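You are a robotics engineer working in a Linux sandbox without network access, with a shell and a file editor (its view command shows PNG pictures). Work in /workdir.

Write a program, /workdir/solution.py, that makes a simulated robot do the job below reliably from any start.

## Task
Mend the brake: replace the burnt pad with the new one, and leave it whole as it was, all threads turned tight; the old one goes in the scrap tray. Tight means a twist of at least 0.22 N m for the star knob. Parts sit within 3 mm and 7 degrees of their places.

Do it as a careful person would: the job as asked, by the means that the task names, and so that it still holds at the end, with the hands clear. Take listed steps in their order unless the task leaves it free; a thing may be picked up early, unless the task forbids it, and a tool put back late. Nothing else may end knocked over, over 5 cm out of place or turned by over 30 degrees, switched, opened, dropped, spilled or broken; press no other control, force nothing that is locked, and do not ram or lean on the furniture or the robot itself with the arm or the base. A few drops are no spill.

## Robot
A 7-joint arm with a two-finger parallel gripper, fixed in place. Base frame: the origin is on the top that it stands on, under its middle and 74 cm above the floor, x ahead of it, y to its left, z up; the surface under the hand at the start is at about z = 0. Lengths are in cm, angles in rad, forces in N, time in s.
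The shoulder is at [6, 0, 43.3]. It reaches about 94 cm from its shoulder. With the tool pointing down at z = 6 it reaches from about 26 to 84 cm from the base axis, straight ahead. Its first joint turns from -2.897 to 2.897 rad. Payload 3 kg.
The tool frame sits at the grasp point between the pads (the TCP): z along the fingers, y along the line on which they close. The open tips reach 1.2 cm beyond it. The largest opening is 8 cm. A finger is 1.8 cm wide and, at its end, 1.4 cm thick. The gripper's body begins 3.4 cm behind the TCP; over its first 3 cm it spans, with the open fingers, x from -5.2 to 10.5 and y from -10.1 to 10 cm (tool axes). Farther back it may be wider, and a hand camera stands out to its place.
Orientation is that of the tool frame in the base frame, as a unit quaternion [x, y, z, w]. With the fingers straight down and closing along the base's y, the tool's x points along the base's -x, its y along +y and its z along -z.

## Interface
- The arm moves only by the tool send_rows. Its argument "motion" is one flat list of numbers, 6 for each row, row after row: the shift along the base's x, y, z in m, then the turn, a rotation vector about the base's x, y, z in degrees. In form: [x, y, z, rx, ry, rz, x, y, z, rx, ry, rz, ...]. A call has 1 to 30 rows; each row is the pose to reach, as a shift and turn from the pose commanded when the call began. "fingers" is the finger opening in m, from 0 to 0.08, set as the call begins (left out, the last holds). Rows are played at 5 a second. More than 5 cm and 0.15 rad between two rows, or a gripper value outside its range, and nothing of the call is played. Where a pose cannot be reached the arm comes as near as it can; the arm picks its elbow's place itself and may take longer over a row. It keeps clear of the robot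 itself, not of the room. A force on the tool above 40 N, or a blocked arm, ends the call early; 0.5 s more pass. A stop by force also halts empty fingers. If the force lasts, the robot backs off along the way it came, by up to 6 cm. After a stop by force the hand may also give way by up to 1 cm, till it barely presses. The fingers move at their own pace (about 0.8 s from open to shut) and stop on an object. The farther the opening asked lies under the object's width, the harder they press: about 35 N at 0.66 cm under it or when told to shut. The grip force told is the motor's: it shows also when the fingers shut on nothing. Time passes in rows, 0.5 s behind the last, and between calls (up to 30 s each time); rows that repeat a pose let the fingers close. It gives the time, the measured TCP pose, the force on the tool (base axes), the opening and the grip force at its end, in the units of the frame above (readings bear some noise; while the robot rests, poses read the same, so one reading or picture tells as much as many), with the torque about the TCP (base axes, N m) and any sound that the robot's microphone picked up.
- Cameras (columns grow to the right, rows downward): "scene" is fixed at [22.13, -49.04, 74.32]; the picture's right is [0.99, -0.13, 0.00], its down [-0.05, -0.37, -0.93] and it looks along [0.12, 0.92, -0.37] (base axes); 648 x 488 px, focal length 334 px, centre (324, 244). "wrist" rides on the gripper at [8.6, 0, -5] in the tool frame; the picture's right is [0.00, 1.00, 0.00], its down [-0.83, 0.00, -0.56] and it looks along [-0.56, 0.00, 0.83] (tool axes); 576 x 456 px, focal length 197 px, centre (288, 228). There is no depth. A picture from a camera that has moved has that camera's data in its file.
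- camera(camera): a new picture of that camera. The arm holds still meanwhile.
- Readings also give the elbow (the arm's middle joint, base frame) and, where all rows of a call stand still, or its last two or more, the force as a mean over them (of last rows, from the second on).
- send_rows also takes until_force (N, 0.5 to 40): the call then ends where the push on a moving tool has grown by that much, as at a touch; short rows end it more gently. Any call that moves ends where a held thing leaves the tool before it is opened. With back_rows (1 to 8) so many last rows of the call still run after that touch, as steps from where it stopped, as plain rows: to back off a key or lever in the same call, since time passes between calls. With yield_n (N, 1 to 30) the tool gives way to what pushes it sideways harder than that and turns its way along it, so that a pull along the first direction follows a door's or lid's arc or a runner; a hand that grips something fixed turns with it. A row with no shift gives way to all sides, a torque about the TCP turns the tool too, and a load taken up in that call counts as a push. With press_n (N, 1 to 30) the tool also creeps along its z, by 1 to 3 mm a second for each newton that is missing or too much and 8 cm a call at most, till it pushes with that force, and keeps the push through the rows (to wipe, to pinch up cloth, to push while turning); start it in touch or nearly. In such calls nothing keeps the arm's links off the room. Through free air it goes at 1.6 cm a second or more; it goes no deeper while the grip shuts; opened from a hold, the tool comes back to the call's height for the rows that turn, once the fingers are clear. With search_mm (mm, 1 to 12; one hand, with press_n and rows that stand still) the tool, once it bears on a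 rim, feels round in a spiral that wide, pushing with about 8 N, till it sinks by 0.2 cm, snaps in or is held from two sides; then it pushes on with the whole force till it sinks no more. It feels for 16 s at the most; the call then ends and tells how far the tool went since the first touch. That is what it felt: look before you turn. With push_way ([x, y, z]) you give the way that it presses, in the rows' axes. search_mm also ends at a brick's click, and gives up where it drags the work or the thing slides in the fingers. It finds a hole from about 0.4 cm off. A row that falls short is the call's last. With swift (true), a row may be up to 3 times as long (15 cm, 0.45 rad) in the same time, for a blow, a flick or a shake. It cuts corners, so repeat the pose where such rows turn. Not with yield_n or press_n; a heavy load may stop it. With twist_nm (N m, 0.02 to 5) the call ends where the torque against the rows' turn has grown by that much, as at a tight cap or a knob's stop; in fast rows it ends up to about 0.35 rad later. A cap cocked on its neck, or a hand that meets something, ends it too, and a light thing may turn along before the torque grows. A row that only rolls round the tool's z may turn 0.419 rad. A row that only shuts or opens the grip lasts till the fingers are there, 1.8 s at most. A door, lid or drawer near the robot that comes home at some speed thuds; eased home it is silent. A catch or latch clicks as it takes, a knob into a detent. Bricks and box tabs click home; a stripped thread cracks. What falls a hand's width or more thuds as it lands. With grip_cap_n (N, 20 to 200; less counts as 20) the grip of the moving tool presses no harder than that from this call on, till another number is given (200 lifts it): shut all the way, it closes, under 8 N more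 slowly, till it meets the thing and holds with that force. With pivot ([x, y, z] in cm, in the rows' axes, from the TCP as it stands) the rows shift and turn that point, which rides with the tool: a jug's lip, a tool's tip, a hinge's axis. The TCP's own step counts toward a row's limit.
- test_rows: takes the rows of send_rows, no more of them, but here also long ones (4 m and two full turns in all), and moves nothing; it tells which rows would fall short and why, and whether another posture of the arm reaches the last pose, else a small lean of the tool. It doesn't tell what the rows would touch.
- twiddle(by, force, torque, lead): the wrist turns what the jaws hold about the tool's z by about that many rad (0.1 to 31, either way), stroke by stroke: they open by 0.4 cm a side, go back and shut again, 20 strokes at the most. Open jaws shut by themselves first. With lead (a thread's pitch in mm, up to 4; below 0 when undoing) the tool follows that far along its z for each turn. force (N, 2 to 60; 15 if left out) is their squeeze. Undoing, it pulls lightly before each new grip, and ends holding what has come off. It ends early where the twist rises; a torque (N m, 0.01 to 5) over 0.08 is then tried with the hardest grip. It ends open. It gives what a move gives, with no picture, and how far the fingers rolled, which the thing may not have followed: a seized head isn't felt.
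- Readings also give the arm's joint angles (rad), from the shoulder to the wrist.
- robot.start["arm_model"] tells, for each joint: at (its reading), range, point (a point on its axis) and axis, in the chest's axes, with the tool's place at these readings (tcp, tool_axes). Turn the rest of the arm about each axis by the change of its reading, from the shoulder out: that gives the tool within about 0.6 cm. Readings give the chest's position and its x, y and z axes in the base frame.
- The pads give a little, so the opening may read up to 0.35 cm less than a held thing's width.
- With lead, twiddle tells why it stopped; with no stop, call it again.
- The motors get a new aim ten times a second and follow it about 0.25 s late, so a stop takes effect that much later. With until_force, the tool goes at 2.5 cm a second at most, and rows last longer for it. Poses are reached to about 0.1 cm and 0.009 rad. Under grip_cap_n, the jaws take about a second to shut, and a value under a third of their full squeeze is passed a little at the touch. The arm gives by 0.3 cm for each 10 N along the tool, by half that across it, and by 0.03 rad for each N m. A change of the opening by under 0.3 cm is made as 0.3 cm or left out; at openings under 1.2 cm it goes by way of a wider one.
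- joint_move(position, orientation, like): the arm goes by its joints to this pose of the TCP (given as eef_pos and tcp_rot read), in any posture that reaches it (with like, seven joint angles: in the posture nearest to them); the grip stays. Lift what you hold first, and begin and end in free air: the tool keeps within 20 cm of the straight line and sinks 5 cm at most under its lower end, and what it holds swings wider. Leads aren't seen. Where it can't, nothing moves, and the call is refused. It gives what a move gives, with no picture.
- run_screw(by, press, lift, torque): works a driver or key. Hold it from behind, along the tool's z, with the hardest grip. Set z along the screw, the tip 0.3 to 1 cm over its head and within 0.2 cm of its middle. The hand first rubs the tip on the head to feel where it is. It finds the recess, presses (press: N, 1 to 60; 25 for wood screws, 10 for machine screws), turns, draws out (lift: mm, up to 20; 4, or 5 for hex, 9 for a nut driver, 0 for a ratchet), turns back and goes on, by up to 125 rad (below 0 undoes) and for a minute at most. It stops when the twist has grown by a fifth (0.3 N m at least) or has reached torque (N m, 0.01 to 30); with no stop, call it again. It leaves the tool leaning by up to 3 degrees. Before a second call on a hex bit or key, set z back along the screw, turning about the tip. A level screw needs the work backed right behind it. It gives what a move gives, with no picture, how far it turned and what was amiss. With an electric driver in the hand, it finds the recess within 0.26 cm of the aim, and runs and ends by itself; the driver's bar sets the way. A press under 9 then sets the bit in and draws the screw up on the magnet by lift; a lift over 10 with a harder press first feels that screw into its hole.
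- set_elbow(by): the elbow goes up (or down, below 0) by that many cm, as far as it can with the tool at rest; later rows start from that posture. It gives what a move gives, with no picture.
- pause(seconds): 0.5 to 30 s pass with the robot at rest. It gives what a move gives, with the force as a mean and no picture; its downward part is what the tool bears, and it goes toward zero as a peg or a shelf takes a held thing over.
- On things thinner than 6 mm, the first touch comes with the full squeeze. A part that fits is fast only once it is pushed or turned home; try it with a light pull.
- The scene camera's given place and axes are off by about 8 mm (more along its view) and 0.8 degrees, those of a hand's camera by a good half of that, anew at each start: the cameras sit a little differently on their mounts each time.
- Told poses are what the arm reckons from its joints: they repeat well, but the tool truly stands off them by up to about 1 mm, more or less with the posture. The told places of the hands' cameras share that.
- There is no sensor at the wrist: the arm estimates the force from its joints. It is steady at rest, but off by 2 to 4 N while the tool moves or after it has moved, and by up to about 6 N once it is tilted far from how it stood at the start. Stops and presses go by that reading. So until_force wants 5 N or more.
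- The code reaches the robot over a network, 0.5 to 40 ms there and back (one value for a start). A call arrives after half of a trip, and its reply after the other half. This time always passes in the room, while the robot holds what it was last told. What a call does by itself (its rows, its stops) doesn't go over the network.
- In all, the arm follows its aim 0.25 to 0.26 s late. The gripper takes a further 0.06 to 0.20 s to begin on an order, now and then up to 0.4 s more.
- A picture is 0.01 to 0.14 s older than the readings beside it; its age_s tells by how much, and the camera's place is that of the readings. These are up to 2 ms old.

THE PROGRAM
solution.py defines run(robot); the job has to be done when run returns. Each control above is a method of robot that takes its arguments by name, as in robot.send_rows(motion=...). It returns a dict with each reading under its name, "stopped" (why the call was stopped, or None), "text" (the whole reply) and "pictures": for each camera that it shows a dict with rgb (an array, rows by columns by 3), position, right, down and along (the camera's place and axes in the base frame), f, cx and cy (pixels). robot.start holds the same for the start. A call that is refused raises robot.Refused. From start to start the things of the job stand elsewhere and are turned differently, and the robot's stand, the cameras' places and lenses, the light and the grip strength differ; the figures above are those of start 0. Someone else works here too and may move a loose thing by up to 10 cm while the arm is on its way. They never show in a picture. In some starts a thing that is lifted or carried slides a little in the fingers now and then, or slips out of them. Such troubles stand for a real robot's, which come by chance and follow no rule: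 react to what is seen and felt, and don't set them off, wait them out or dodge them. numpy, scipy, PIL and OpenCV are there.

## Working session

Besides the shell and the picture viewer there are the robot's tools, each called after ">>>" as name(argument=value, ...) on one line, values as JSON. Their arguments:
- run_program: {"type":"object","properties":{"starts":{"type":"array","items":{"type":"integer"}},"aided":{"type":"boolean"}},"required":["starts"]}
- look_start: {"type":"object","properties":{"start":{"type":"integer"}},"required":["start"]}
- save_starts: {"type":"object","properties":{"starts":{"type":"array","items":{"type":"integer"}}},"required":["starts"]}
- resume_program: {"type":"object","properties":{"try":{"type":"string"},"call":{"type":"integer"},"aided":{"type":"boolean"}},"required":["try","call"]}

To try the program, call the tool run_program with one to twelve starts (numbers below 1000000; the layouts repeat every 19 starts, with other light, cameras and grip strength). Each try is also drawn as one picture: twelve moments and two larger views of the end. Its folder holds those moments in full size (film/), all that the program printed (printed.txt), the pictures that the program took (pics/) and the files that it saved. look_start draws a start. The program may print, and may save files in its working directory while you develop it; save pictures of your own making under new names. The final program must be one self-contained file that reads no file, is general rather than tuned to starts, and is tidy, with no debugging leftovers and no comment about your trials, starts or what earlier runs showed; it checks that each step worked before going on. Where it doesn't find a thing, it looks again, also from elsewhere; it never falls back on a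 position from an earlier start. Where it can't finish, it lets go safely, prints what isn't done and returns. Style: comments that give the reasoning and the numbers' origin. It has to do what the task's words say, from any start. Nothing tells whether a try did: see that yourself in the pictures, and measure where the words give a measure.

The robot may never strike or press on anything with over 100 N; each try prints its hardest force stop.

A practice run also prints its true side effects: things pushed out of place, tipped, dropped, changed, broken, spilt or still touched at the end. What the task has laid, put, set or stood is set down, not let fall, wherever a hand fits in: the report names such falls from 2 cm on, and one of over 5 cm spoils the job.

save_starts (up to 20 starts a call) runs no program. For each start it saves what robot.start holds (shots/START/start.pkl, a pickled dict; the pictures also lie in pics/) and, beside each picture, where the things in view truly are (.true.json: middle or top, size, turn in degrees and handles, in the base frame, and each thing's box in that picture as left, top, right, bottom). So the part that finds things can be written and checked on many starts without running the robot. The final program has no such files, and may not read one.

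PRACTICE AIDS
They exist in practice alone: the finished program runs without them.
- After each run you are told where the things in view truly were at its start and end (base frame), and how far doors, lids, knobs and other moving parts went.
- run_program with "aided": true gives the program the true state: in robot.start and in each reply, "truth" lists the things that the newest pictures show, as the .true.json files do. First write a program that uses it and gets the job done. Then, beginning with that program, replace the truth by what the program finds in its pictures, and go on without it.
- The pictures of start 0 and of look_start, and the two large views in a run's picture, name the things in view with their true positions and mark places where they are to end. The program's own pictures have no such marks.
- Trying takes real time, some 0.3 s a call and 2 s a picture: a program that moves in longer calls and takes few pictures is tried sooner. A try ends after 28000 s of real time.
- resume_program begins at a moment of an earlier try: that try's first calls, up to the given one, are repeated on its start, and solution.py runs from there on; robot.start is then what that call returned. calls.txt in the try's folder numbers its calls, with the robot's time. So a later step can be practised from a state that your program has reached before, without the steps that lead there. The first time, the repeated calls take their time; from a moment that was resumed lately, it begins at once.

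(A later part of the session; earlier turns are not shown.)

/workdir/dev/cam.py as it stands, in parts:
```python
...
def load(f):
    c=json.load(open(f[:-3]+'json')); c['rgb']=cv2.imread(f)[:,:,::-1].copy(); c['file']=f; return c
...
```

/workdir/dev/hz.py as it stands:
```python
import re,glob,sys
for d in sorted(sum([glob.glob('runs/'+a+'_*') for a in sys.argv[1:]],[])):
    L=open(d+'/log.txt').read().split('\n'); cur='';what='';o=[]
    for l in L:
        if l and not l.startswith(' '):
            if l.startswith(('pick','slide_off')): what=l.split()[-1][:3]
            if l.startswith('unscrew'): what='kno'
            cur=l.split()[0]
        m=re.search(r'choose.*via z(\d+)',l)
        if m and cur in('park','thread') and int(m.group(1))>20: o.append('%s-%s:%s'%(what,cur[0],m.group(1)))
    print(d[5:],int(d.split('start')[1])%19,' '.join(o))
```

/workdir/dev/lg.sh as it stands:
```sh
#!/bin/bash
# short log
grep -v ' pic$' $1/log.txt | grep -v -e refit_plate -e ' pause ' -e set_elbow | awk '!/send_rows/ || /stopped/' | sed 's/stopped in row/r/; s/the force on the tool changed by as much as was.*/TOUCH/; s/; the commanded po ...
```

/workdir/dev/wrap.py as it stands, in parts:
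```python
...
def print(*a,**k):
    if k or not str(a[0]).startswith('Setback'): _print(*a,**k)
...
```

>>> run_program(starts=[2004,2009,2010,2011,2012,2013,2014,2015,2016,2017,2018,2019], aided=true)

```text
start 2004: the program ran to its end; ended at 1051 s after 435 calls; force stops 0; side effects: none; picture: runs/051_start2004/film.png
truly, at the start (base frame, cm): new pad middle [4.0, 70.1, 0.5], turned -57.0 degrees; brake hub middle [20.5, 55.0, 5.6], turned -90.0 degrees; brass thrust ring middle [20.5, 55.0, 7.7], turned -90.0 degrees; yellow spring middle [20.5, 55.0, 9.8], turned -90.0 degrees; star knob middle [20.5, 55.0, 12.6], turned -90.0 degrees; burnt pad middle [20.5, 55.0, 3.4], turned -90.0 degrees; scrap tray top [25.0, 28.0, 0.3], turned 90.0 degrees
truly, at the end (base frame, cm): new pad middle [20.5, 55.1, 3.4], turned -90.0 degrees; brake hub middle [20.4, 55.0, 5.6], turned -90.0 degrees; yellow spring middle [20.5, 54.9, 9.8], turned -155.0 degrees; star knob middle [20.5, 55.0, 12.6], turned -152.0 degrees; burnt pad middle [24.9, 28.0, 0.9], turned -175.0 degrees; scrap tray top [25.0, 28.0, 0.3], turned 90.0 degrees; leaflet middle [54.8, 69.7, 13.3], turned -88.0 degrees; scrap tray middle [25.0, 28.0, 1.5], turned -90.0 degrees
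The brake is mended.

start 2009: the program ran to its end; ended at 999 s after 441 calls; force stops 0; side effects: none; picture: runs/051_start2009/film.png
truly, at the start (base frame, cm): new pad middle [30.4, 18.6, 0.5], turned -138.0 degrees; brake hub middle [55.0, 15.5, 5.6], turned 0.0 degrees; brass thrust ring middle [55.0, 15.5, 7.7], turned 0.0 degrees; yellow spring middle [55.0, 15.5, 9.8], turned 0.0 degrees; star knob middle [55.0, 15.5, 12.6], turned 0.0 degrees; burnt pad middle [55.0, 15.5, 3.4], turned 0.0 degrees; scrap tray top [82.0, 20.0, 0.3], turned 180.0 degrees
truly, at the end (base frame, cm): brake hub middle [55.0, 15.4, 5.6], turned 1.0 degrees; yellow spring middle [55.1, 15.4, 9.8], turned -75.0 degrees; star knob middle [55.0, 15.5, 12.6], turned 20.0 degrees; burnt pad middle [81.9, 20.0, 0.9], turned 138.0 degrees; scrap tray top [82.0, 20.0, 0.3], turned 180.0 degrees; scrap tray middle [82.0, 20.0, 1.5], turned 0.0 degrees; leaflet middle [40.4, 50.2, 13.3], turned 18.0 degrees
The brake is mended.

start 2010: the program ran to its end; ended at 901 s after 352 calls; force stops 0; side effects: none; picture: runs/051_start2010/film.png
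truly, at the start (base frame, cm): new pad middle [23.5, 52.3, 0.5], turned -3.0 degrees; brake hub middle [10.5, 55.0, 5.6], turned -90.0 degrees; brass thrust ring middle [10.5, 55.0, 7.7], turned -90.0 degrees; yellow spring middle [10.5, 55.0, 9.8], turned -90.0 degrees; star knob middle [10.5, 55.0, 12.6], turned -90.0 degrees; burnt pad middle [10.5, 55.0, 3.4], turned -90.0 degrees; scrap tray top [15.0, 28.0, 0.3], turned 90.0 degrees; scrap tray middle [15.0, 28.0, 1.5], turned -90.0 degrees
truly, at the end (base frame, cm): new pad middle [10.5, 54.9, 3.4], turned 0.0 degrees; brake hub middle [10.5, 55.0, 5.6], turned -90.0 degrees; brass thrust ring middle [10.5, 55.0, 7.7], turned -90.0 degrees; yellow spring middle [10.4, 55.0, 9.8], turned -107.0 degrees; star knob middle [10.5, 55.0, 12.6], turned -146.0 degrees; burnt pad middle [15.1, 28.7, 0.9], turned -15.0 degrees; scrap tray top [15.0, 28.0, 0.3], turned 90.0 degrees; scrap tray middle [15.0, 28.0, 1.5], turned -90.0 degrees; leaflet middle [40.1, 83.3, 13.3], turned -79.0 degrees
The brake is mended.

start 2011: the program ran to its end; ended at 905 s after 342 calls; force stops 0; side effects: none; picture: runs/051_start2011/film.png
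truly, at the start (base frame, cm): new pad middle [19.2, 68.4, 0.5], turned -7.0 degrees; brake hub middle [15.5, 55.0, 5.6], turned -90.0 degrees; brass thrust ring middle [15.5, 55.0, 7.7], turned -90.0 degrees; star knob middle [15.5, 55.0, 12.6], turned -90.0 degrees; scrap tray top [20.0, 28.0, 0.3], turned 90.0 degrees; scrap tray middle [20.0, 28.0, 1.5], turned -90.0 degrees
truly, at the end (base frame, cm): brake hub middle [15.5, 55.0, 5.6], turned -94.0 degrees; star knob middle [15.5, 55.0, 12.6], turned -149.0 degrees; burnt pad middle [20.7, 28.0, 0.9], turned 120.0 degrees; scrap tray top [20.0, 28.0, 0.3], turned 90.0 degrees; scrap tray middle [20.0, 28.0, 1.5], turned -90.0 degrees
The brake is mended.

start 2012: the program ran to its end; ended at 890 s after 339 calls; force stops 0; side effects: none; picture: runs/051_start2012/film.png
truly, at the start (base frame, cm): new pad middle [68.9, 33.1, 0.5], turned -164.0 degrees; brake hub middle [39.2, 24.4, 5.6], turned -135.0 degrees; brass thrust ring middle [39.2, 24.4, 7.7], turned -135.0 degrees; yellow spring middle [39.2, 24.4, 9.8], turned -135.0 degrees; star knob middle [39.2, 24.4, 12.6], turned -135.0 degrees; burnt pad middle [39.2, 24.4, 3.4], turned -135.0 degrees; scrap tray top [23.3, 2.1, 0.3], turned 45.0 degrees; scrap tray middle [23.3, 2.1, 1.5], turned -135.0 degrees; leaflet middle [83.1, 14.7, 13.3], turned -126.0 degrees
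truly, at the end (base frame, cm): new pad middle [39.2, 24.4, 3.4], turned 134.0 degrees; brake hub middle [39.2, 24.3, 5.6], turned -136.0 degrees; brass thrust ring middle [39.3, 24.4, 7.7], turned -136.0 degrees; yellow spring middle [39.3, 24.4, 9.8], turned -148.0 degrees; star knob middle [39.2, 24.4, 12.6], turned 167.0 degrees; burnt pad middle [23.9, 1.7, 0.9], turned 104.0 degrees; scrap tray top [23.3, 2.1, 0.3], turned 45.0 degrees; scrap tray middle [23.3, 2.1, 1.5], turned -135.0 degrees
The brake is mended.

start 2013: the program ran to its end; ended at 954 s after 372 calls; force stops 0; side effects: none; picture: runs/051_start2013/film.png
truly, at the start (base frame, cm): new pad middle [27.3, 73.1, 0.5], turned -112.0 degrees; brake hub middle [15.5, 55.0, 5.6], turned -90.0 degrees; brass thrust ring middle [15.5, 55.0, 7.7], turned -90.0 degrees; yellow spring middle [15.5, 55.0, 9.8], turned -90.0 degrees; star knob middle [15.5, 55.0, 12.6], turned -90.0 degrees; burnt pad middle [15.5, 55.0, 3.4], turned -90.0 degrees; scrap tray top [20.0, 28.0, 0.3], turned 90.0 degrees
truly, at the end (base frame, cm): brake hub middle [15.5, 55.0, 5.6], turned -108.0 degrees; brass thrust ring middle [15.5, 55.0, 7.7], turned -90.0 degrees; yellow spring middle [15.5, 55.1, 9.8], turned -87.0 degrees; star knob middle [15.5, 55.0, 12.6], turned -146.0 degrees; burnt pad middle [20.5, 28.0, 0.9], turned 153.0 degrees; scrap tray top [20.0, 28.0, 0.3], turned 90.0 degrees; scrap tray middle [20.0, 28.0, 1.5], turned -90.0 degrees; leaflet middle [48.9, 78.8, 13.3], turned -84.0 degrees
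The brake is mended.

start 2014: the program ran to its end; ended at 637 s after 279 calls; force stops 2, the hardest at 40 N; side effects: none; picture: runs/051_start2014/film.png
truly, at the start (base frame, cm): new pad middle [28.4, 62.7, 0.5], turned 165.0 degrees; brake hub middle [15.5, 55.0, 5.6], turned -90.0 degrees; brass thrust ring middle [15.5, 55.0, 7.7], turned -90.0 degrees; yellow spring middle [15.5, 55.0, 9.8], turned -90.0 degrees; star knob middle [15.5, 55.0, 12.6], turned -90.0 degrees; burnt pad middle [15.5, 55.0, 3.4], turned -90.0 degrees; scrap tray top [20.0, 28.0, 0.3], turned 90.0 degrees; scrap tray middle [20.0, 28.0, 1.5], turned -90.0 degrees
truly, at the end (base frame, cm): new pad middle [35.1, 26.1, 0.5], turned -71.0 degrees; brake hub middle [1.4, 53.9, 1.7], turned -120.0 degrees; brass thrust ring middle [0.9, 45.9, 0.5], turned -120.0 degrees; yellow spring middle [38.8, 33.0, 1.6], turned -90.0 degrees; star knob middle [29.1, 44.9, 1.3], turned -115.0 degrees; burnt pad middle [20.5, 28.1, 0.9], turned 152.0 degrees; scrap tray top [20.0, 28.0, 0.3], turned 90.0 degrees; scrap tray middle [20.0, 28.0, 1.5], turned -90.0 degrees; trial roll middle [59.0, 0.0, 4.9], turned -60.0 degrees
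Not done: the new pad is not fitted; the hub is not fitted; the thrust ring is not fitted; the spring is not fitted; the star knob is not fitted

start 2015: the program ran to its end; ended at 914 s after 346 calls; force stops 0; side effects: none; picture: runs/051_start2015/film.png
truly, at the start (base frame, cm): new pad middle [33.8, 62.3, 0.5], turned 151.0 degrees; brake hub middle [20.5, 45.0, 5.6], turned -90.0 degrees; yellow spring middle [20.5, 45.0, 9.8], turned -90.0 degrees; star knob middle [20.5, 45.0, 12.6], turned -90.0 degrees; scrap tray top [25.0, 18.0, 0.3], turned 90.0 degrees; scrap tray middle [25.0, 18.0, 1.5], turned -90.0 degrees; trial roll middle [64.0, -10.0, 4.9], turned -60.0 degrees
truly, at the end (base frame, cm): brake hub middle [20.4, 45.0, 5.6], turned -90.0 degrees; yellow spring middle [20.5, 45.1, 9.8], turned -106.0 degrees; star knob middle [20.5, 45.0, 12.6], turned 85.0 degrees; burnt pad middle [25.8, 18.5, 0.9], turned 69.0 degrees; scrap tray top [25.0, 18.0, 0.3], turned 90.0 degrees; scrap tray middle [25.0, 18.0, 1.5], turned -90.0 degrees; leaflet middle [52.3, 72.5, 13.3], turned -94.0 degrees
The brake is mended.

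start 2016: the program ran to its end; ended at 28 s after 102 calls; force stops 0; side effects: none; picture: runs/051_start2016/film.png
truly, at the start (base frame, cm): new pad middle [18.9, 65.8, 0.5], turned -72.0 degrees; brake hub middle [20.5, 50.0, 5.6], turned -90.0 degrees; brass thrust ring middle [20.5, 50.0, 7.7], turned -90.0 degrees; yellow spring middle [20.5, 50.0, 9.8], turned -90.0 degrees; star knob middle [20.5, 50.0, 12.6], turned -90.0 degrees; burnt pad middle [20.5, 50.0, 3.4], turned -90.0 degrees; scrap tray top [25.0, 23.0, 0.3], turned 90.0 degrees
truly, at the end (base frame, cm): new pad middle [18.9, 65.8, 0.5], turned -72.0 degrees; brake hub middle [20.5, 50.0, 5.6], turned -90.0 degrees; brass thrust ring middle [20.5, 50.0, 7.7], turned -90.0 degrees; yellow spring middle [20.5, 50.0, 9.8], turned -90.0 degrees; star knob middle [20.5, 50.0, 12.6], turned -90.0 degrees; burnt pad middle [20.5, 50.0, 3.4], turned -90.0 degrees; scrap tray top [25.0, 23.0, 0.3], turned 90.0 degrees
Not done: the burnt pad is still on the brake

start 2017: the program ran to its end; ended at 971 s after 398 calls; force stops 0; side effects: none; picture: runs/051_start2017/film.png
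truly, at the start (base frame, cm): new pad middle [27.9, 44.3, 0.5], turned 109.0 degrees; brake hub middle [10.5, 50.0, 5.6], turned -90.0 degrees; brass thrust ring middle [10.5, 50.0, 7.7], turned -90.0 degrees; star knob middle [10.5, 50.0, 12.6], turned -90.0 degrees; scrap tray top [15.0, 23.0, 0.3], turned 90.0 degrees; scrap tray middle [15.0, 23.0, 1.5], turned -90.0 degrees
truly, at the end (base frame, cm): star knob middle [10.5, 50.0, 12.6], turned -145.0 degrees; burnt pad middle [16.6, 24.5, 0.9], turned 160.0 degrees; scrap tray top [15.0, 23.4, 0.3], turned 91.0 degrees; leaflet middle [29.8, 85.1, 13.3], turned -91.0 degrees; scrap tray middle [15.0, 23.4, 1.5], turned -89.0 degrees
The brake is mended.

start 2018: the program ran to its end; ended at 949 s after 383 calls; force stops 0; side effects: none; picture: runs/051_start2018/film.png
truly, at the start (base frame, cm): new pad middle [24.0, 73.7, 0.5], turned -172.0 degrees; brake hub middle [20.5, 55.0, 5.6], turned -90.0 degrees; brass thrust ring middle [20.5, 55.0, 7.7], turned -90.0 degrees; yellow spring middle [20.5, 55.0, 9.8], turned -90.0 degrees; star knob middle [20.5, 55.0, 12.6], turned -90.0 degrees; burnt pad middle [20.5, 55.0, 3.4], turned -90.0 degrees; scrap tray top [25.0, 28.0, 0.3], turned 90.0 degrees; scrap tray middle [25.0, 28.0, 1.5], turned -90.0 degrees
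truly, at the end (base frame, cm): brake hub middle [20.4, 55.0, 5.6], turned -90.0 degrees; star knob middle [20.5, 55.0, 12.6], turned -95.0 degrees; burnt pad middle [24.8, 28.0, 0.9], turned 112.0 degrees; scrap tray top [25.0, 28.0, 0.3], turned 90.0 degrees; scrap tray middle [25.0, 28.0, 1.5], turned -90.0 degrees; leaflet middle [50.5, 83.8, 13.3], turned -79.0 degrees
The brake is mended.

start 2019: the program ran to its end; ended at 926 s after 343 calls; force stops 0; side effects: none; picture: runs/051_start2019/film.png
truly, at the start (base frame, cm): new pad middle [22.9, 65.1, 0.5], turned 147.0 degrees; brake hub middle [20.5, 50.0, 5.6], turned -90.0 degrees; brass thrust ring middle [20.5, 50.0, 7.7], turned -90.0 degrees; yellow spring middle [20.5, 50.0, 9.8], turned -90.0 degrees; star knob middle [20.5, 50.0, 12.6], turned -90.0 degrees; burnt pad middle [20.5, 50.0, 3.4], turned -90.0 degrees; scrap tray top [25.0, 23.0, 0.3], turned 90.0 degrees; scrap tray middle [25.0, 23.0, 1.5], turned -90.0 degrees
truly, at the end (base frame, cm): brake hub middle [20.5, 50.0, 5.6], turned -90.0 degrees; brass thrust ring middle [20.5, 50.1, 7.7], turned -76.0 degrees; star knob middle [20.5, 50.0, 12.6], turned -94.0 degrees; burnt pad middle [25.2, 22.9, 0.9], turned 172.0 degrees; scrap tray top [25.0, 23.0, 0.3], turned 90.0 degrees; leaflet middle [54.1, 68.6, 13.3], turned -75.0 degrees; scrap tray middle [25.0, 23.0, 1.5], turned -90.0 degrees
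The brake is mended.
```

```bash
cd /workdir; for d in runs/051_*; do echo "== $d"; grep TROUBLE $d/log.txt | grep -v 'stops so far' | cut -c1-150; done; echo; cat runs/051_start2016/log.txt | cut -c1-220 | head -40; python3 dev/hz.py 051
```

```text
== runs/051_start2004
TROUBLE stopped in row 5: the held thing left the tool; the commanded pose is now the measured one (last support 0.60)
TROUBLE stopped in row 6: the held thing left the tool; the commanded pose is now the measured one (last support 0.83)
TROUBLE stopped in row 5: the held thing left the tool; the commanded pose is now the measured one (last support 0.96)
== runs/051_start2009
TROUBLE there is no clear stance within reach (last support 0.56)
TROUBLE the arm fell short of its goal (last support 0.76)
== runs/051_start2010
== runs/051_start2011
== runs/051_start2012
== runs/051_start2013
TROUBLE stopped in row 8: the held thing left the tool; the commanded pose is now the measured one (last support 0.66)
== runs/051_start2014
TROUBLE stopped in row 4: the held thing left the tool; the commanded pose is now the measured one (last support 0.84)
TROUBLE the new pad landed on something (last support 0.89)
TROUBLE stopped in row 15: the force on the tool passed its limit at 40 N (the readings are from after the stop); the commanded pose is now the measur
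TROUBLE stopped in row 15: the force on the tool passed its limit at 40 N (the readings are from after the stop); the commanded pose is now the measur
TROUBLE the new pad landed on something (last support 0.81)
TROUBLE the new pad landed on something (last support 0.81)
== runs/051_start2015
== runs/051_start2016
TROUBLE the brake was not found (last support 0.00)
TROUBLE the brake was not found (last support 0.00)
TROUBLE the brake was not found (last support 0.00)
TROUBLE the brake was not found (last support 0.00)
TROUBLE the brake was not found (last support 0.00)
== runs/051_start2017
TROUBLE stopped in row 15: the held thing left the tool; the commanded pose is now the measured one (last support 0.96)
TROUBLE stopped in row 15: the held thing left the tool; the commanded pose is now the measured one (last support 0.97)
== runs/051_start2018
TROUBLE stopped in row 5: the held thing left the tool; the commanded pose is now the measured one (last support 0.97)
TROUBLE stopped in row 6: the held thing left the tool; the commanded pose is now the measured one (last support 0.65)
== runs/051_start2019

survey
   #4 test row 7, 8, 9, 10, 11, 12, 13, 14, 15, 16, 17, 18 (row 7: the arm would meet the robot's body; short by 1.8 cm and 0.105 rad; another posture of the arm
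   #6 test row 8, 9, 10, 11, 12, 13, 14, 15, 16, 17, 18, 19, 20, 21, 22, 23, 24, 25, 26, 27, 28, 29 (row 8: the arm would meet the robot's body; short by 0.7 cm 
   #8 test row 7, 8, 9, 10, 11, 12, 13, 14, 15, 16, 17, 18, 19, 20, 21, 22, 23, 24, 25, 26, 27, 28, 29, 30 (row 7: the arm would meet the robot's body; short by 
   #10 test row 6, 7, 8, 9, 10, 11, 12, 13, 14, 15, 16, 17, 18, 19, 20, 21, 22, 23, 24, 25, 26, 27, 28, 29, 30 (row 6: the arm would meet the robot's body; short 
   #12 test row 6, 7, 8, 9, 10, 11, 12, 13, 14, 15, 16, 17, 18, 19, 20, 21, 22, 23, 24, 25, 26, 27, 28, 29, 30 (row 6: the arm would meet the robot's body; short 
   #14 test row 6, 7, 8, 9, 10, 11, 12, 13, 14, 15, 16, 17, 18, 19, 20, 21, 22, 23, 24, 25, 26, 27, 28, 29, 30 (row 6: the arm would meet the robot's body; short 
   #16 test row 5, 6, 7, 8, 9, 10, 11, 12, 13, 14, 15, 16, 17, 18, 19, 20, 21, 22, 23, 24, 25, 26, 27, 28, 29, 30 (row 5: the arm would meet the robot's body; sho
TROUBLE the brake was not found (last support 0.00)
recover
   #17 pause t4 [-8.78, 32.4, 35.97] F [0.1, 1.2, 0.1] w 8.0 0.0   
   #18 send_rows t5 [-8.78, 32.41, 35.97] F [0.2, 1.2, 0.1] w 8.0 0.1   
survey
   #24 test row 7, 8, 9, 10, 11, 12, 13, 14, 15, 16, 17, 18 (row 7: the arm would meet the robot's body; short by 1.8 cm and 0.105 rad; another posture of the arm
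   #26 test row 8, 9, 10, 11, 12, 13, 14, 15, 16, 17, 18, 19, 20, 21, 22, 23, 24, 25, 26, 27, 28, 29 (row 8: the arm would meet the robot's body; short by 0.7 cm 
   #28 test row 7, 8, 9, 10, 11, 12, 13, 14, 15, 16, 17, 18, 19, 20, 21, 22, 23, 24, 25, 26, 27, 28, 29, 30 (row 7: the arm would meet the robot's body; short by 
   #30 test row 6, 7, 8, 9, 10, 11, 12, 13, 14, 15, 16, 17, 18, 19, 20, 21, 22, 23, 24, 25, 26, 27, 28, 29, 30 (row 6: the arm would meet the robot's body; short 
   #32 test row 6, 7, 8, 9, 10, 11, 12, 13, 14, 15, 16, 17, 18, 19, 20, 21, 22, 23, 24, 25, 26, 27, 28, 29, 30 (row 6: the arm would meet the robot's body; short 
   #34 test row 6, 7, 8, 9, 10, 11, 12, 13, 14, 15, 16, 17, 18, 19, 20, 21, 22, 23, 24, 25, 26, 27, 28, 29, 30 (row 6: the arm would meet the robot's body; short 
   #36 test row 5, 6, 7, 8, 9, 10, 11, 12, 13, 14, 15, 16, 17, 18, 19, 20, 21, 22, 23, 24, 25, 26, 27, 28, 29, 30 (row 5: the arm would meet the robot's body; sho
TROUBLE the brake was not found (last support 0.00)
recover
   #37 pause t9 [-8.79, 32.41, 35.97] F [0.1, 1.1, 0.1] w 8.0 0.1   
   #38 send_rows t10 [-8.78, 32.41, 35.97] F [0.2, 1.2, 0.1] w 8.0 0.2   
survey
   #44 test row 7, 8, 9, 10, 11, 12, 13, 14, 15, 16, 17, 18 (row 7: the arm would meet the robot's body; short by 1.8 cm and 0.105 rad; another posture of the arm
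   #46 test row 8, 9, 10, 11, 12, 13, 14, 15, 16, 17, 18, 19, 20, 21, 22, 23, 24, 25, 26, 27, 28, 29 (row 8: the arm would meet the robot's body; short by 0.7 cm 
   #48 test row 7, 8, 9, 10, 11, 12, 13, 14, 15, 16, 17, 18, 19, 20, 21, 22, 23, 24, 25, 26, 27, 28, 29, 30 (row 7: the arm would meet the robot's body; short by 
   #50 test row 6, 7, 8, 9, 10, 11, 12, 13, 14, 15, 16, 17, 18, 19, 20, 21, 22, 23, 24, 25, 26, 27, 28, 29, 30 (row 6: the arm would meet the robot's body; short 
   #52 test row 6, 7, 8, 9, 10, 11, 12, 13, 14, 15, 16, 17, 18, 19, 20, 21, 22, 23, 24, 25, 26, 27, 28, 29, 30 (row 6: the arm would meet the robot's body; short 
   #54 test row 6, 7, 8, 9, 10, 11, 12, 13, 14, 15, 16, 17, 18, 19, 20, 21, 22, 23, 24, 25, 26, 27, 28, 29, 30 (row 6: the arm would meet the robot's body; short 
   #56 test row 5, 6, 7, 8, 9, 10, 11, 12, 13, 14, 15, 16, 17, 18, 19, 20, 21, 22, 23, 24, 25, 26, 27, 28, 29, 30 (row 5: the arm would meet the robot's body; sho
TROUBLE the brake was not found (last support 0.00)
recover
   #57 pause t14 [-8.78, 32.37, 36.09] F [0.1, 0.7, -0.2] w 8.0 0.1   
   #58 send_rows t15 [-8.78, 32.37, 36.09] F [0.1, 0.7, -0.2] w 8.0 0.1   
untangle
survey
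   #65 test row 7, 8, 9, 10, 11, 12, 13, 14, 15, 16, 17, 18 (row 7: the arm would meet the robot's body; short by 1.8 cm and 0.105 rad; another posture of the arm
   #67 test row 8, 9, 10, 11, 12, 13, 14, 15, 16, 17, 18, 19, 20, 21, 22, 23, 24, 25, 26, 27, 28, 29 (row 8: the arm would meet the robot's body; short by 0.7 cm 
051_start2004 9 hub-t:21
051_start2009 14 pad-p:44
051_start2010 15 
051_start2011 16 pad-t:24
051_start2012 17 
051_start2013 18 pad-t:22
051_start2014 0 pad-t:22 pad-p:44
051_start2015 1 
051_start2016 2 
051_start2017 3 pad-t:24
051_start2018 4 pad-t:24 hub-t:21
051_start2019 5 
```

```bash
cd /workdir; dev/lg.sh runs/051_start2014 170 | tail -70; grep -h ' seat ' runs/051*/log.txt | sort
```

```text
park
   choose [ 1.99 65.67  0.54] tw178 yaw-89 p16 cost 2.25 (best 2.25) via z6
   refit_hold new pad [ 2.17 65.6   6.29] y-10.6 t1.4 in-tool [-0.31  0.14  0.64] lp 17.6 s0.89 TRUE [2.1, 65.6, 6.4] y170.0 t1
   #227 send_rows t541 [2.07, 65.64, 1.46] F [-0.2, -1.3, -0.2] w 5.69 27.9  r 15: TOUCH
   lower 0.69
TROUBLE the new pad landed on something (last support 0.89)
recover
park
   #231 test row 15, 16, 17, 18, 19, 20, 21, 22, 23 (row 15: joint 7 at its end (1 is at the shoulder); short by 0.8 cm and 2.025 rad; another posture of the arm r
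   #232 test row 15, 16, 17, 18, 19, 20, 21, 22, 23, 24, 25 (row 15: joint 7 at its end (1 is at the shoulder); short by 0.9 cm and 2.234 rad; another posture of t
   choose [ 3.6  35.52  0.71] tw88 yaw-179 p18 cost 3.32 (best 3.20) via z16
   refit_hold new pad [ 3.42 35.47  6.37] y-99.5 t0.4 in-tool [-0.39  0.15  0.71] lp 17.9 s0.78 TRUE [3.6, 35.5, 6.6] y80.0 t1
   #238 NOTE stops so far: 1, the hardest at 40 N
   #238 send_rows t562 [3.67, 35.3, 1.46] F [-1.4, 2.4, 0.6] w 5.69 27.7  r 15: the force on the tool passed its limit at 40 N (the 
TROUBLE r 15: the force on the tool passed its limit at 40 N (the readings are from after the stop)
recover
   #239 NOTE stops so far: 1, the hardest at 40 N
   #241 NOTE stops so far: 1, the hardest at 40 N
park
   choose [ 5.64 37.85  0.8 ] tw91 yaw-179 p18 cost 1.96 (best 1.96) via z16
   #244 NOTE stops so far: 1, the hardest at 40 N
   refit_hold new pad [ 5.44 37.86  6.53] y-99.2 t0.5 in-tool [-0.42  0.15  0.73] lp 18.2 s0.76 TRUE [5.7, 37.8, 6.8] y79.0 t2
   #246 NOTE stops so far: 2, the hardest at 40 N
   #246 send_rows t573 [5.71, 37.74, 1.46] F [-3.1, -0.5, 1.6] w 5.69 27.5  r 15: the force on the tool passed its limit at 40 N (the 
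TROUBLE r 15: the force on the tool passed its limit at 40 N (the readings are from after the stop)
recover
   #247 NOTE stops so far: 2, the hardest at 40 N
   #249 NOTE stops so far: 2, the hardest at 40 N
untangle
   #250 NOTE stops so far: 2, the hardest at 40 N
   #250 joint_move t580 [6.24, 40.03, 44.01] F [0.3, -1.9, 1.8] w 5.69 27.9   [ 1.5  -0.71  0.08  2.9  -0.88  0.4  -0.74]
   #251 NOTE stops so far: 2, the hardest at 40 N
   #251 joint_move t582 [5.57, 40.04, 44.01] F [-1.1, 0.2, 0.3] w 5.69 27.5   [ 1.6  -0.46 -0.02  2.51 -0.01  1.09  0.01]
park
   choose [ 5.64 37.52  0.83] tw-0 yaw90 p18 cost 1.88 (best 1.88) via z44
   #254 NOTE stops so far: 2, the hardest at 40 N
   #255 NOTE stops so far: 2, the hardest at 40 N
   refit_hold new pad [ 5.57 37.72  6.5 ] y169.6 t0.5 in-tool [-0.38  0.15  0.71] lp 17.8 s0.81 TRUE [5.7, 37.5, 6.7] y-11.0 t2
   #257 NOTE stops so far: 2, the hardest at 40 N
   #257 send_rows t593 [5.62, 37.47, 1.45] F [-2.7, 0.4, 0.1] w 5.69 27.3  r 15: TOUCH
   lower 0.64
TROUBLE the new pad landed on something (last support 0.81)
recover
   #258 NOTE stops so far: 2, the hardest at 40 N
   #260 NOTE stops so far: 2, the hardest at 40 N
park
   choose [45.47 36.97  0.8 ] tw47 yaw91 p18 cost 2.78 (best 2.78) via z18
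   #263 NOTE stops so far: 2, the hardest at 40 N
   #264 NOTE stops so far: 2, the hardest at 40 N
   refit_hold new pad [45.38 37.19  6.54] y169.3 t0.4 in-tool [-0.34  0.15  0.67] lp 17.5 s0.81 TRUE [45.5, 36.9, 6.7] y-11.0 t2
   #266 NOTE stops so far: 2, the hardest at 40 N
   #266 send_rows t609 [45.34, 36.89, 1.47] F [-2.3, -0.4, 1.9] w 5.69 28.2  r 15: TOUCH
   lower 0.71
TROUBLE the new pad landed on something (last support 0.81)
recover
   #267 NOTE stops so far: 2, the hardest at 40 N
   #269 NOTE stops so far: 2, the hardest at 40 N
withdraw
   choose [35.09 26.08  0.75] tw-11 yaw31 p18 cost 3.78 (best 3.78) via z18
   #272 NOTE stops so far: 2, the hardest at 40 N
   #273 NOTE stops so far: 2, the hardest at 40 N
   #274 NOTE stops so far: 2, the hardest at 40 N
   #275 NOTE stops so far: 2, the hardest at 40 N
   #276 NOTE stops so far: 2, the hardest at 40 N
   #276 send_rows t631 [35.1, 26.1, 1.48] F [-2.2, -0.7, 1.1] w 5.69 27.8  r 6: TOUCH
   lower 0.73
   #277 NOTE stops so far: 2, the hardest at 40 N
   #278 NOTE stops so far: 2, the hardest at 40 N
   #279 NOTE stops so far: 2, the hardest at 40 N
END cpu 31
   seat hub sup 0.59 fill 0.89 [-0.01 -0.05  0.08]
   seat hub sup 0.69 fill 0.99 [-0.01 -0.08  0.03]
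   seat hub sup 0.70 fill 0.99 [ 0.04 -0.02  0.02]
   seat hub sup 0.74 fill 0.99 [-0.   -0.02  0.02]
   seat hub sup 0.74 fill 0.99 [-0.04  0.01 -0.11]
   seat hub sup 0.77 fill 0.96 [ 0.04 -0.02  0.14]
   seat hub sup 0.77 fill 0.98 [ 0.03 -0.05  0.01]
   seat hub sup 0.77 fill 0.98 [-0.03 -0.05  0.01]
   seat hub sup 0.80 fill 0.96 [ 0.02 -0.   -0.07]
   seat hub sup 0.80 fill 0.99 [ 0.04 -0.01 -0.02]
   seat new pad sup 0.65 fill 0.89 [ 0.07 -0.02  0.05]
   seat new pad sup 0.72 fill 0.90 [ 0.03  0.05 -0.07]
   seat new pad sup 0.74 fill 0.89 [-0.01  0.02  0.09]
   seat new pad sup 0.75 fill 0.88 [-0.03  0.07 -0.18]
   seat new pad sup 0.77 fill 0.89 [ 0.   -0.02  0.07]
   seat new pad sup 0.78 fill 0.88 [0.01 0.01 0.02]
   seat new pad sup 0.78 fill 0.89 [-0.02  0.   -0.03]
   seat new pad sup 0.79 fill 0.89 [-0.02 -0.05  0.11]
   seat new pad sup 0.80 fill 0.88 [-0.   -0.05 -0.09]
   seat new pad sup 0.81 fill 0.89 [-0.01 -0.04 -0.02]
   seat spring sup 0.24 fill 0.98 [ 0.03 -0.04 -0.45]
   seat spring sup 0.30 fill 0.97 [-0.05 -0.01 -0.15]
   seat spring sup 0.36 fill 0.98 [-0.11 -0.01 -0.69]
   seat spring sup 0.37 fill 0.96 [ 0.01  0.08 -0.3 ]
   seat spring sup 0.37 fill 0.96 [-0.03 -0.   -0.07]
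   seat spring sup 0.38 fill 0.97 [-0.    0.05 -0.44]
   seat spring sup 0.40 fill 0.97 [-0.07 -0.03 -0.19]
   seat spring sup 0.41 fill 0.97 [-0.1   0.02 -0.83]
   seat spring sup 0.43 fill 0.94 [0.03 0.06 0.02]
   seat spring sup 0.43 fill 0.96 [-0.01  0.05 -0.19]
   seat thrust ring sup 0.60 fill 0.63 [ 0.02 -0.01 -0.  ]
   seat thrust ring sup 0.63 fill 0.67 [ 0.01 -0.03 -0.15]
   seat thrust ring sup 0.64 fill 0.67 [ 0.01 -0.   -0.12]
   seat thrust ring sup 0.65 fill 0.61 [ 0.02 -0.02 -0.09]
   seat thrust ring sup 0.67 fill 0.64 [ 0.03 -0.01 -0.02]
   seat thrust ring sup 0.68 fill 0.73 [-0.06  0.04 -0.18]
   seat thrust ring sup 0.69 fill 0.65 [ 0.04 -0.01 -0.04]
   seat thrust ring sup 0.71 fill 0.66 [-0.01 -0.02 -0.08]
   seat thrust ring sup 0.72 fill 0.70 [-0.   -0.01 -0.02]
   seat thrust ring sup 0.73 fill 0.66 [ 0.07  0.01 -0.13]
```

```bash
cd /workdir; head -12 runs/051_start2016/calls.txt | cut -c1-330; sed -n '55,64p' runs/051_start2016/calls.txt | cut -c1-330; sed -n 1,4p runs/051_start2016/log.txt; dev/lg.sh runs/051_start2014 190 | grep -n -B32 'landed on something' | head -60
```

```text
1 0.0 s test_rows
2 1.2 s send_rows
3 1.2 s test_rows
4 1.2 s test_rows
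5 1.3 s test_rows
6 1.3 s test_rows
7 1.4 s test_rows
8 1.4 s test_rows
9 1.5 s test_rows
10 3.5 s pause
11 4.6 s send_rows
12 4.6 s test_rows
55 22.5 s test_rows
56 22.5 s test_rows
57 22.6 s test_rows
58 22.6 s test_rows
59 22.7 s test_rows
60 22.7 s test_rows
61 22.7 s test_rows
62 24.8 s pause
63 25.9 s send_rows
64 25.9 s test_rows
survey
   #4 test row 7, 8, 9, 10, 11, 12, 13, 14, 15, 16, 17, 18 (row 7: the arm would meet the robot's body; short by 1.8 cm and 0.105 rad; another posture of the arm
   #6 test row 8, 9, 10, 11, 12, 13, 14, 15, 16, 17, 18, 19, 20, 21, 22, 23, 24, 25, 26, 27, 28, 29 (row 8: the arm would meet the robot's body; short by 0.7 cm 
   #8 test row 7, 8, 9, 10, 11, 12, 13, 14, 15, 16, 17, 18, 19, 20, 21, 22, 23, 24, 25, 26, 27, 28, 29, 30 (row 7: the arm would meet the robot's body; short by 
64-   refit_hold burnt pad [20.72 28.07  9.8 ] y-29.8 t3.0 in-tool [-0.63  0.14  1.44] lp 16.8 s0.57 TRUE [20.5, 27.9, 9.8] y152.0 t0
65-   #172 send_rows t469 [20.48, 28.14, 2.0] F [-2.8, -1.0, -2.6] w 5.69 28.2  r 7: TOUCH
66-   lower -0.02
67-   confirm burnt pad [20.6 28.3  0.7] y-30.2 t0.0 s0.67 TRUE [20.5, 28.1, 0.9] y152.0 t0
68-pick new pad
69-   choose [28.12 62.89  1.59] tw75 yaw145 p48 cost 1.81 (best 1.81) via z13
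70-   confirm new pad [28.2  62.73  0.45] y-15.3 t0.0 s1.00 TRUE [28.4, 62.7, 0.5] y165.0 t0
71-   lower 0.02
72-   confirm new pad [28.22 62.74  0.45] y-15.4 t0.0 s0.84 TRUE [28.4, 62.7, 0.5] y165.0 t0
73-thread
74-   choose [15.02 55.22  4.64] tw80 yaw161 p48 cost 2.61 (best 2.61) via z22
75-   #191 NOTE heard: thud
76-   #191 send_rows t498 [10.96, 60.89, 21.84] F [-4.5, 2.2, 1.2] w 0.82 0.0  r 4: the held thing left the tool
77-TROUBLE r 4: the held thing left the tool
78-recover
79-retrieve new pad
80-search new pad
81-   choose [ 7.14 62.32 31.06] tw71 yaw160 p34 cost 0.00 (best 0.00) via z31
82-inspect new pad
83-   choose [11.98 65.35 11.06] tw75 yaw160 p34 cost 0.00 (best 0.00) via z31
84-   choose [ 9.58 58.95 11.05] tw74 yaw160 p34 cost 0.00 (best 0.00) via z11
85-   inspect [15.96 63.69  1.25] y-10.0 t15.7 TRUE [16.1, 63.6, 1.2] y170.0 t16
86-pick new pad
87-   choose [15.96 63.69  1.38] tw184 yaw-95 p0 cost 2.72 (best 2.72) via z17
88-   confirm new pad [16.14 63.68  1.25] y-10.7 t15.7 s0.90 TRUE [16.1, 63.6, 1.2] y170.0 t16
89-   lower -0.06
90-   confirm new pad [16.16 63.69  1.25] y-9.5 t15.7 s0.93 TRUE [16.1, 63.6, 1.2] y170.0 t16
91-park
92-   choose [ 1.99 65.67  0.54] tw178 yaw-89 p16 cost 2.25 (best 2.25) via z6
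93-   refit_hold new pad [ 2.17 65.6   6.29] y-10.6 t1.4 in-tool [-0.31  0.14  0.64] lp 17.6 s0.89 TRUE [2.1, 65.6, 6.4] y170.0 t1
94-   #227 send_rows t541 [2.07, 65.64, 1.46] F [-0.2, -1.3, -0.2] w 5.69 27.9  r 15: TOUCH
95-   lower 0.69
96:TROUBLE the new pad landed on something (last support 0.89)
--
100-   #232 test row 15, 16, 17, 18, 19, 20, 21, 22, 23, 24, 25 (row 15: joint 7 at its end (1 is at the shoulder); short by 0.9 cm and 2.234 rad; another posture of t
101-   choose [ 3.6  35.52  0.71] tw88 yaw-179 p18 cost 3.32 (best 3.20) via z16
102-   refit_hold new pad [ 3.42 35.47  6.37] y-99.5 t0.4 in-tool [-0.39  0.15  0.71] lp 17.9 s0.78 TRUE [3.6, 35.5, 6.6] y80.0 t1
103-   #238 NOTE stops so far: 1, the hardest at 40 N
104-   #238 send_rows t562 [3.67, 35.3, 1.46] F [-1.4, 2.4, 0.6] w 5.69 27.7  r 15: the force on the tool passed its limit at 40 N (the 
105-TROUBLE r 15: the force on the tool passed its limit at 40 N (the readings are from after the stop)
106-recover
107-   #239 NOTE stops so far: 1, the hardest at 40 N
108-   #241 NOTE stops so far: 1, the hardest at 40 N
109-park
110-   choose [ 5.64 37.85  0.8 ] tw91 yaw-179 p18 cost 1.96 (best 1.96) via z16
111-   #244 NOTE stops so far: 1, the hardest at 40 N
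112-   refit_hold new pad [ 5.44 37.86  6.53] y-99.2 t0.5 in-tool [-0.42  0.15  0.73] lp 18.2 s0.76 TRUE [5.7, 37.8, 6.8] y79.0 t2
113-   #246 NOTE stops so far: 2, the hardest at 40 N
114-   #246 send_rows t573 [5.71, 37.74, 1.46] F [-3.1, -0.5, 1.6] w 5.69 27.5  r 15: the force on the tool passed its limit at 40 N (the 
115-TROUBLE r 15: the force on the tool passed its limit at 40 N (the readings are from after the stop)
116-recover
117-   #247 NOTE stops so far: 2, the hardest at 40 N
118-   #249 NOTE stops so far: 2, the hardest at 40 N
119-untangle
120-   #250 NOTE stops so far: 2, the hardest at 40 N
121-   #250 joint_move t580 [6.24, 40.03, 44.01] F [0.3, -1.9, 1.8] w 5.69 27.9   [ 1.5  -0.71  0.08  2.9  -0.88  0.4  -0.74]
122-   #251 NOTE stops so far: 2, the hardest at 40 N
123-   #251 joint_move t582 [5.57, 40.04, 44.01] F [-1.1, 0.2, 0.3] w 5.69 27.5   [ 1.6  -0.46 -0.02  2.51 -0.01  1.09  0.01]
124-park
125-   choose [ 5.64 37.52  0.83] tw-0 yaw90 p18 cost 1.88 (best 1.88) via z44
```

>>> look_start(start=2016)

```text
time: 0.0
eef_pos: [-8.8, 32.41, 32.22]
tcp_rot: [-0.001, 1.0, 0.0, 0.0]
contact_force: [0.0, 0.0, 0.0]
wrist_torque: [0.0, 0.0, 0.0]
gripper_width: 8.0
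gripper_force: 0.1
joint angles: [0.913, -0.887, 1.14, 2.74, 0.913, 1.098, 1.321]
elbow: [-13.59, -13.08, 65.9]
chest position: [-0.01, 0.01, 43.3]
chest axes: [[1.0, 0.0004, 0.0], [-0.0004, 1.0, 0.0], [0.0, 0.0, 1.0]]
pictures: runs/052_start2016/pics/000_scene.png, runs/052_start2016/pics/000_wrist.png
```

View /workdir/runs/052_start2016/pics/000_scene.png

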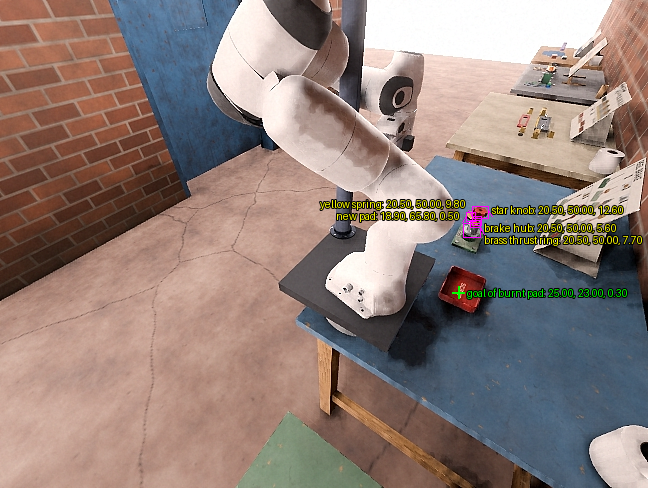

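```bash
cd /workdir; python3 - <<'E'
import pickle,glob,numpy as np
np.set_printoptions(precision=2,suppress=True,linewidth=160)
R=[]
for f in glob.glob('shots/*/start.pkl'):
    s=pickle.load(open(f,'rb')); n=int(f.split('/')[1]); p=np.array(s['eef_pos'])
    R.append((np.hypot(p[0]-6,p[1]),np.degrees(np.arctan2(p[1],p[0]-6)),n,p,np.array(s['joint angles'])))
R.sort(key=lambda r:r[0]); print(len(R))
for r in R[:8]: print('%.0f %.0f'%r[:2],r[2],r[2]%19,r[3],r[4])
print()
R.sort(key=lambda r:-r[1])
for r in R[:14]: print('%.0f %.0f'%r[:2],r[2],r[2]%19,r[3],r[4])
print(pickle.load(open('shots/0/start.pkl','rb'))['arm_model'])
E
```

```text
119
35 60 1003 15 [23.6  30.79 37.3 ] [ 1.02 -0.53  0.03  2.75  0.02  0.92  1.04]
36 -11 1037 11 [40.87 -6.78 36.44] [-0.17 -0.52 -0.03  2.77 -0.02  0.89 -0.18]
36 61 1025 18 [23.26 31.37 36.81] [ 1.04 -0.51  0.02  2.75  0.01  0.9   1.05]
37 -16 32 13 [41.31 -9.97 40.19] [-0.27 -0.53 -0.01  2.67 -0.01  1.   -0.27]
37 74 1026 0 [16.14 35.3  33.94] [ 1.26 -0.42  0.03  2.76  0.02  0.8   1.28]
37 44 1030 4 [32.75 25.43 40.51] [ 0.74 -0.53  0.02  2.66  0.01  1.01  0.75]
37 -1 1001 13 [43.25 -0.33 34.29] [-0.01 -0.41 -0.    2.74 -0.    0.81 -0.01]
37 86 19 0 [ 8.63 37.17 32.91] [ 1.28 -0.39  0.23  2.76  0.12  0.77  1.41]

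52 122 54 16 [-21.56  44.13  40.13] [ 0.66  0.96  1.76  2.13 -0.96  1.4  -3.48]
52 120 1038 12 [-20.16  45.31  38.95] [ 0.64  0.96  1.73  2.13 -0.97  1.38 -3.52]
46 119 1064 0 [-16.62  40.38  42.17] [ 0.48  1.11  1.94  2.28 -0.99  1.53 -3.45]
49 118 1057 12 [-17.03  43.61  32.08] [ 1.96 -0.01  0.1   2.39  0.    0.76  2.06]
51 117 1029 3 [-16.99  45.45  42.09] [ 1.8  -0.1   0.24  2.22  0.03  1.03  2.02]
51 117 1017 10 [-16.9   45.46  39.4 ] [ 1.67 -0.08  0.36  2.25  0.03  0.96  2.01]
51 114 37 18 [-14.6   46.24  38.88] [ 1.   -0.13  0.97  2.27  0.13  0.95  1.89]
51 113 1060 15 [-13.74  46.53  38.99] [ 1.01 -0.13  0.94  2.27  0.13  0.95  1.87]
47 113 29 10 [-12.09  43.14  36.73] [ 1.5  -0.17  0.47  2.42  0.1   0.87  1.89]
49 113 1079 15 [-12.79  44.9   32.61] [ 1.42 -0.04  0.55  2.41  0.03  0.77  1.95]
50 113 4 4 [-13.38  46.61  38.52] [ 1.   -0.13  0.94  2.28  0.13  0.94  1.87]
50 110 9 9 [-10.88  47.35  41.86] [ 0.83 -0.24  1.03  2.24  0.24  1.04  1.73]
44 109 8 8 [-8.04 41.52 41.78] [ 1.38 -0.36  0.49  2.44  0.19  1.03  1.74]
48 107 1063 18 [-7.66 45.81 38.5 ] [ 0.81 -0.29  1.02  2.36  0.3   0.96  1.63]
{'at': [0.56147, -0.22462, 0.03281, 2.5501, 0.0096, 0.81629, 0.58608], 'range': [[-2.86234, 2.86234], [-1.72788, 1.72788], [-2.86234, 2.86234], [0.10472, 3.03687], [-2.86234, 2.86234], [-0.57596, 3.12414], [-3.64774, 2.07694]], 'point': [[6.0, 0.0, 0.0], [6.0, 0.0, 0.0], [0.04, -3.75, 30.81], [6.7, 0.76, 32.65], [34.66, 19.44, 12.35], [34.66, 19.44, 12.35], [41.99, 24.31, 1.65]], 'axis': [[0.0, 0.0, 1.0], [-0.5324, 0.8465, 0.0], [-0.1886, -0.1186, 0.9749], [-0.5591, 0.8291, -0.0073], [0.6068, 0.4032, -0.685], [-0.5536, 0.8328, -0.0002], [0.0, -0.0003, -1.0]], 'slides': [False, False, False, False, False, False, False], 'tcp': [41.99, 24.3, -8.35], 'tool_axes': [[-1.0, -0.0006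, 0.0], [-0.0006, 1.0, -0.0003], [0.0, -0.0003, -1.0]]}
```

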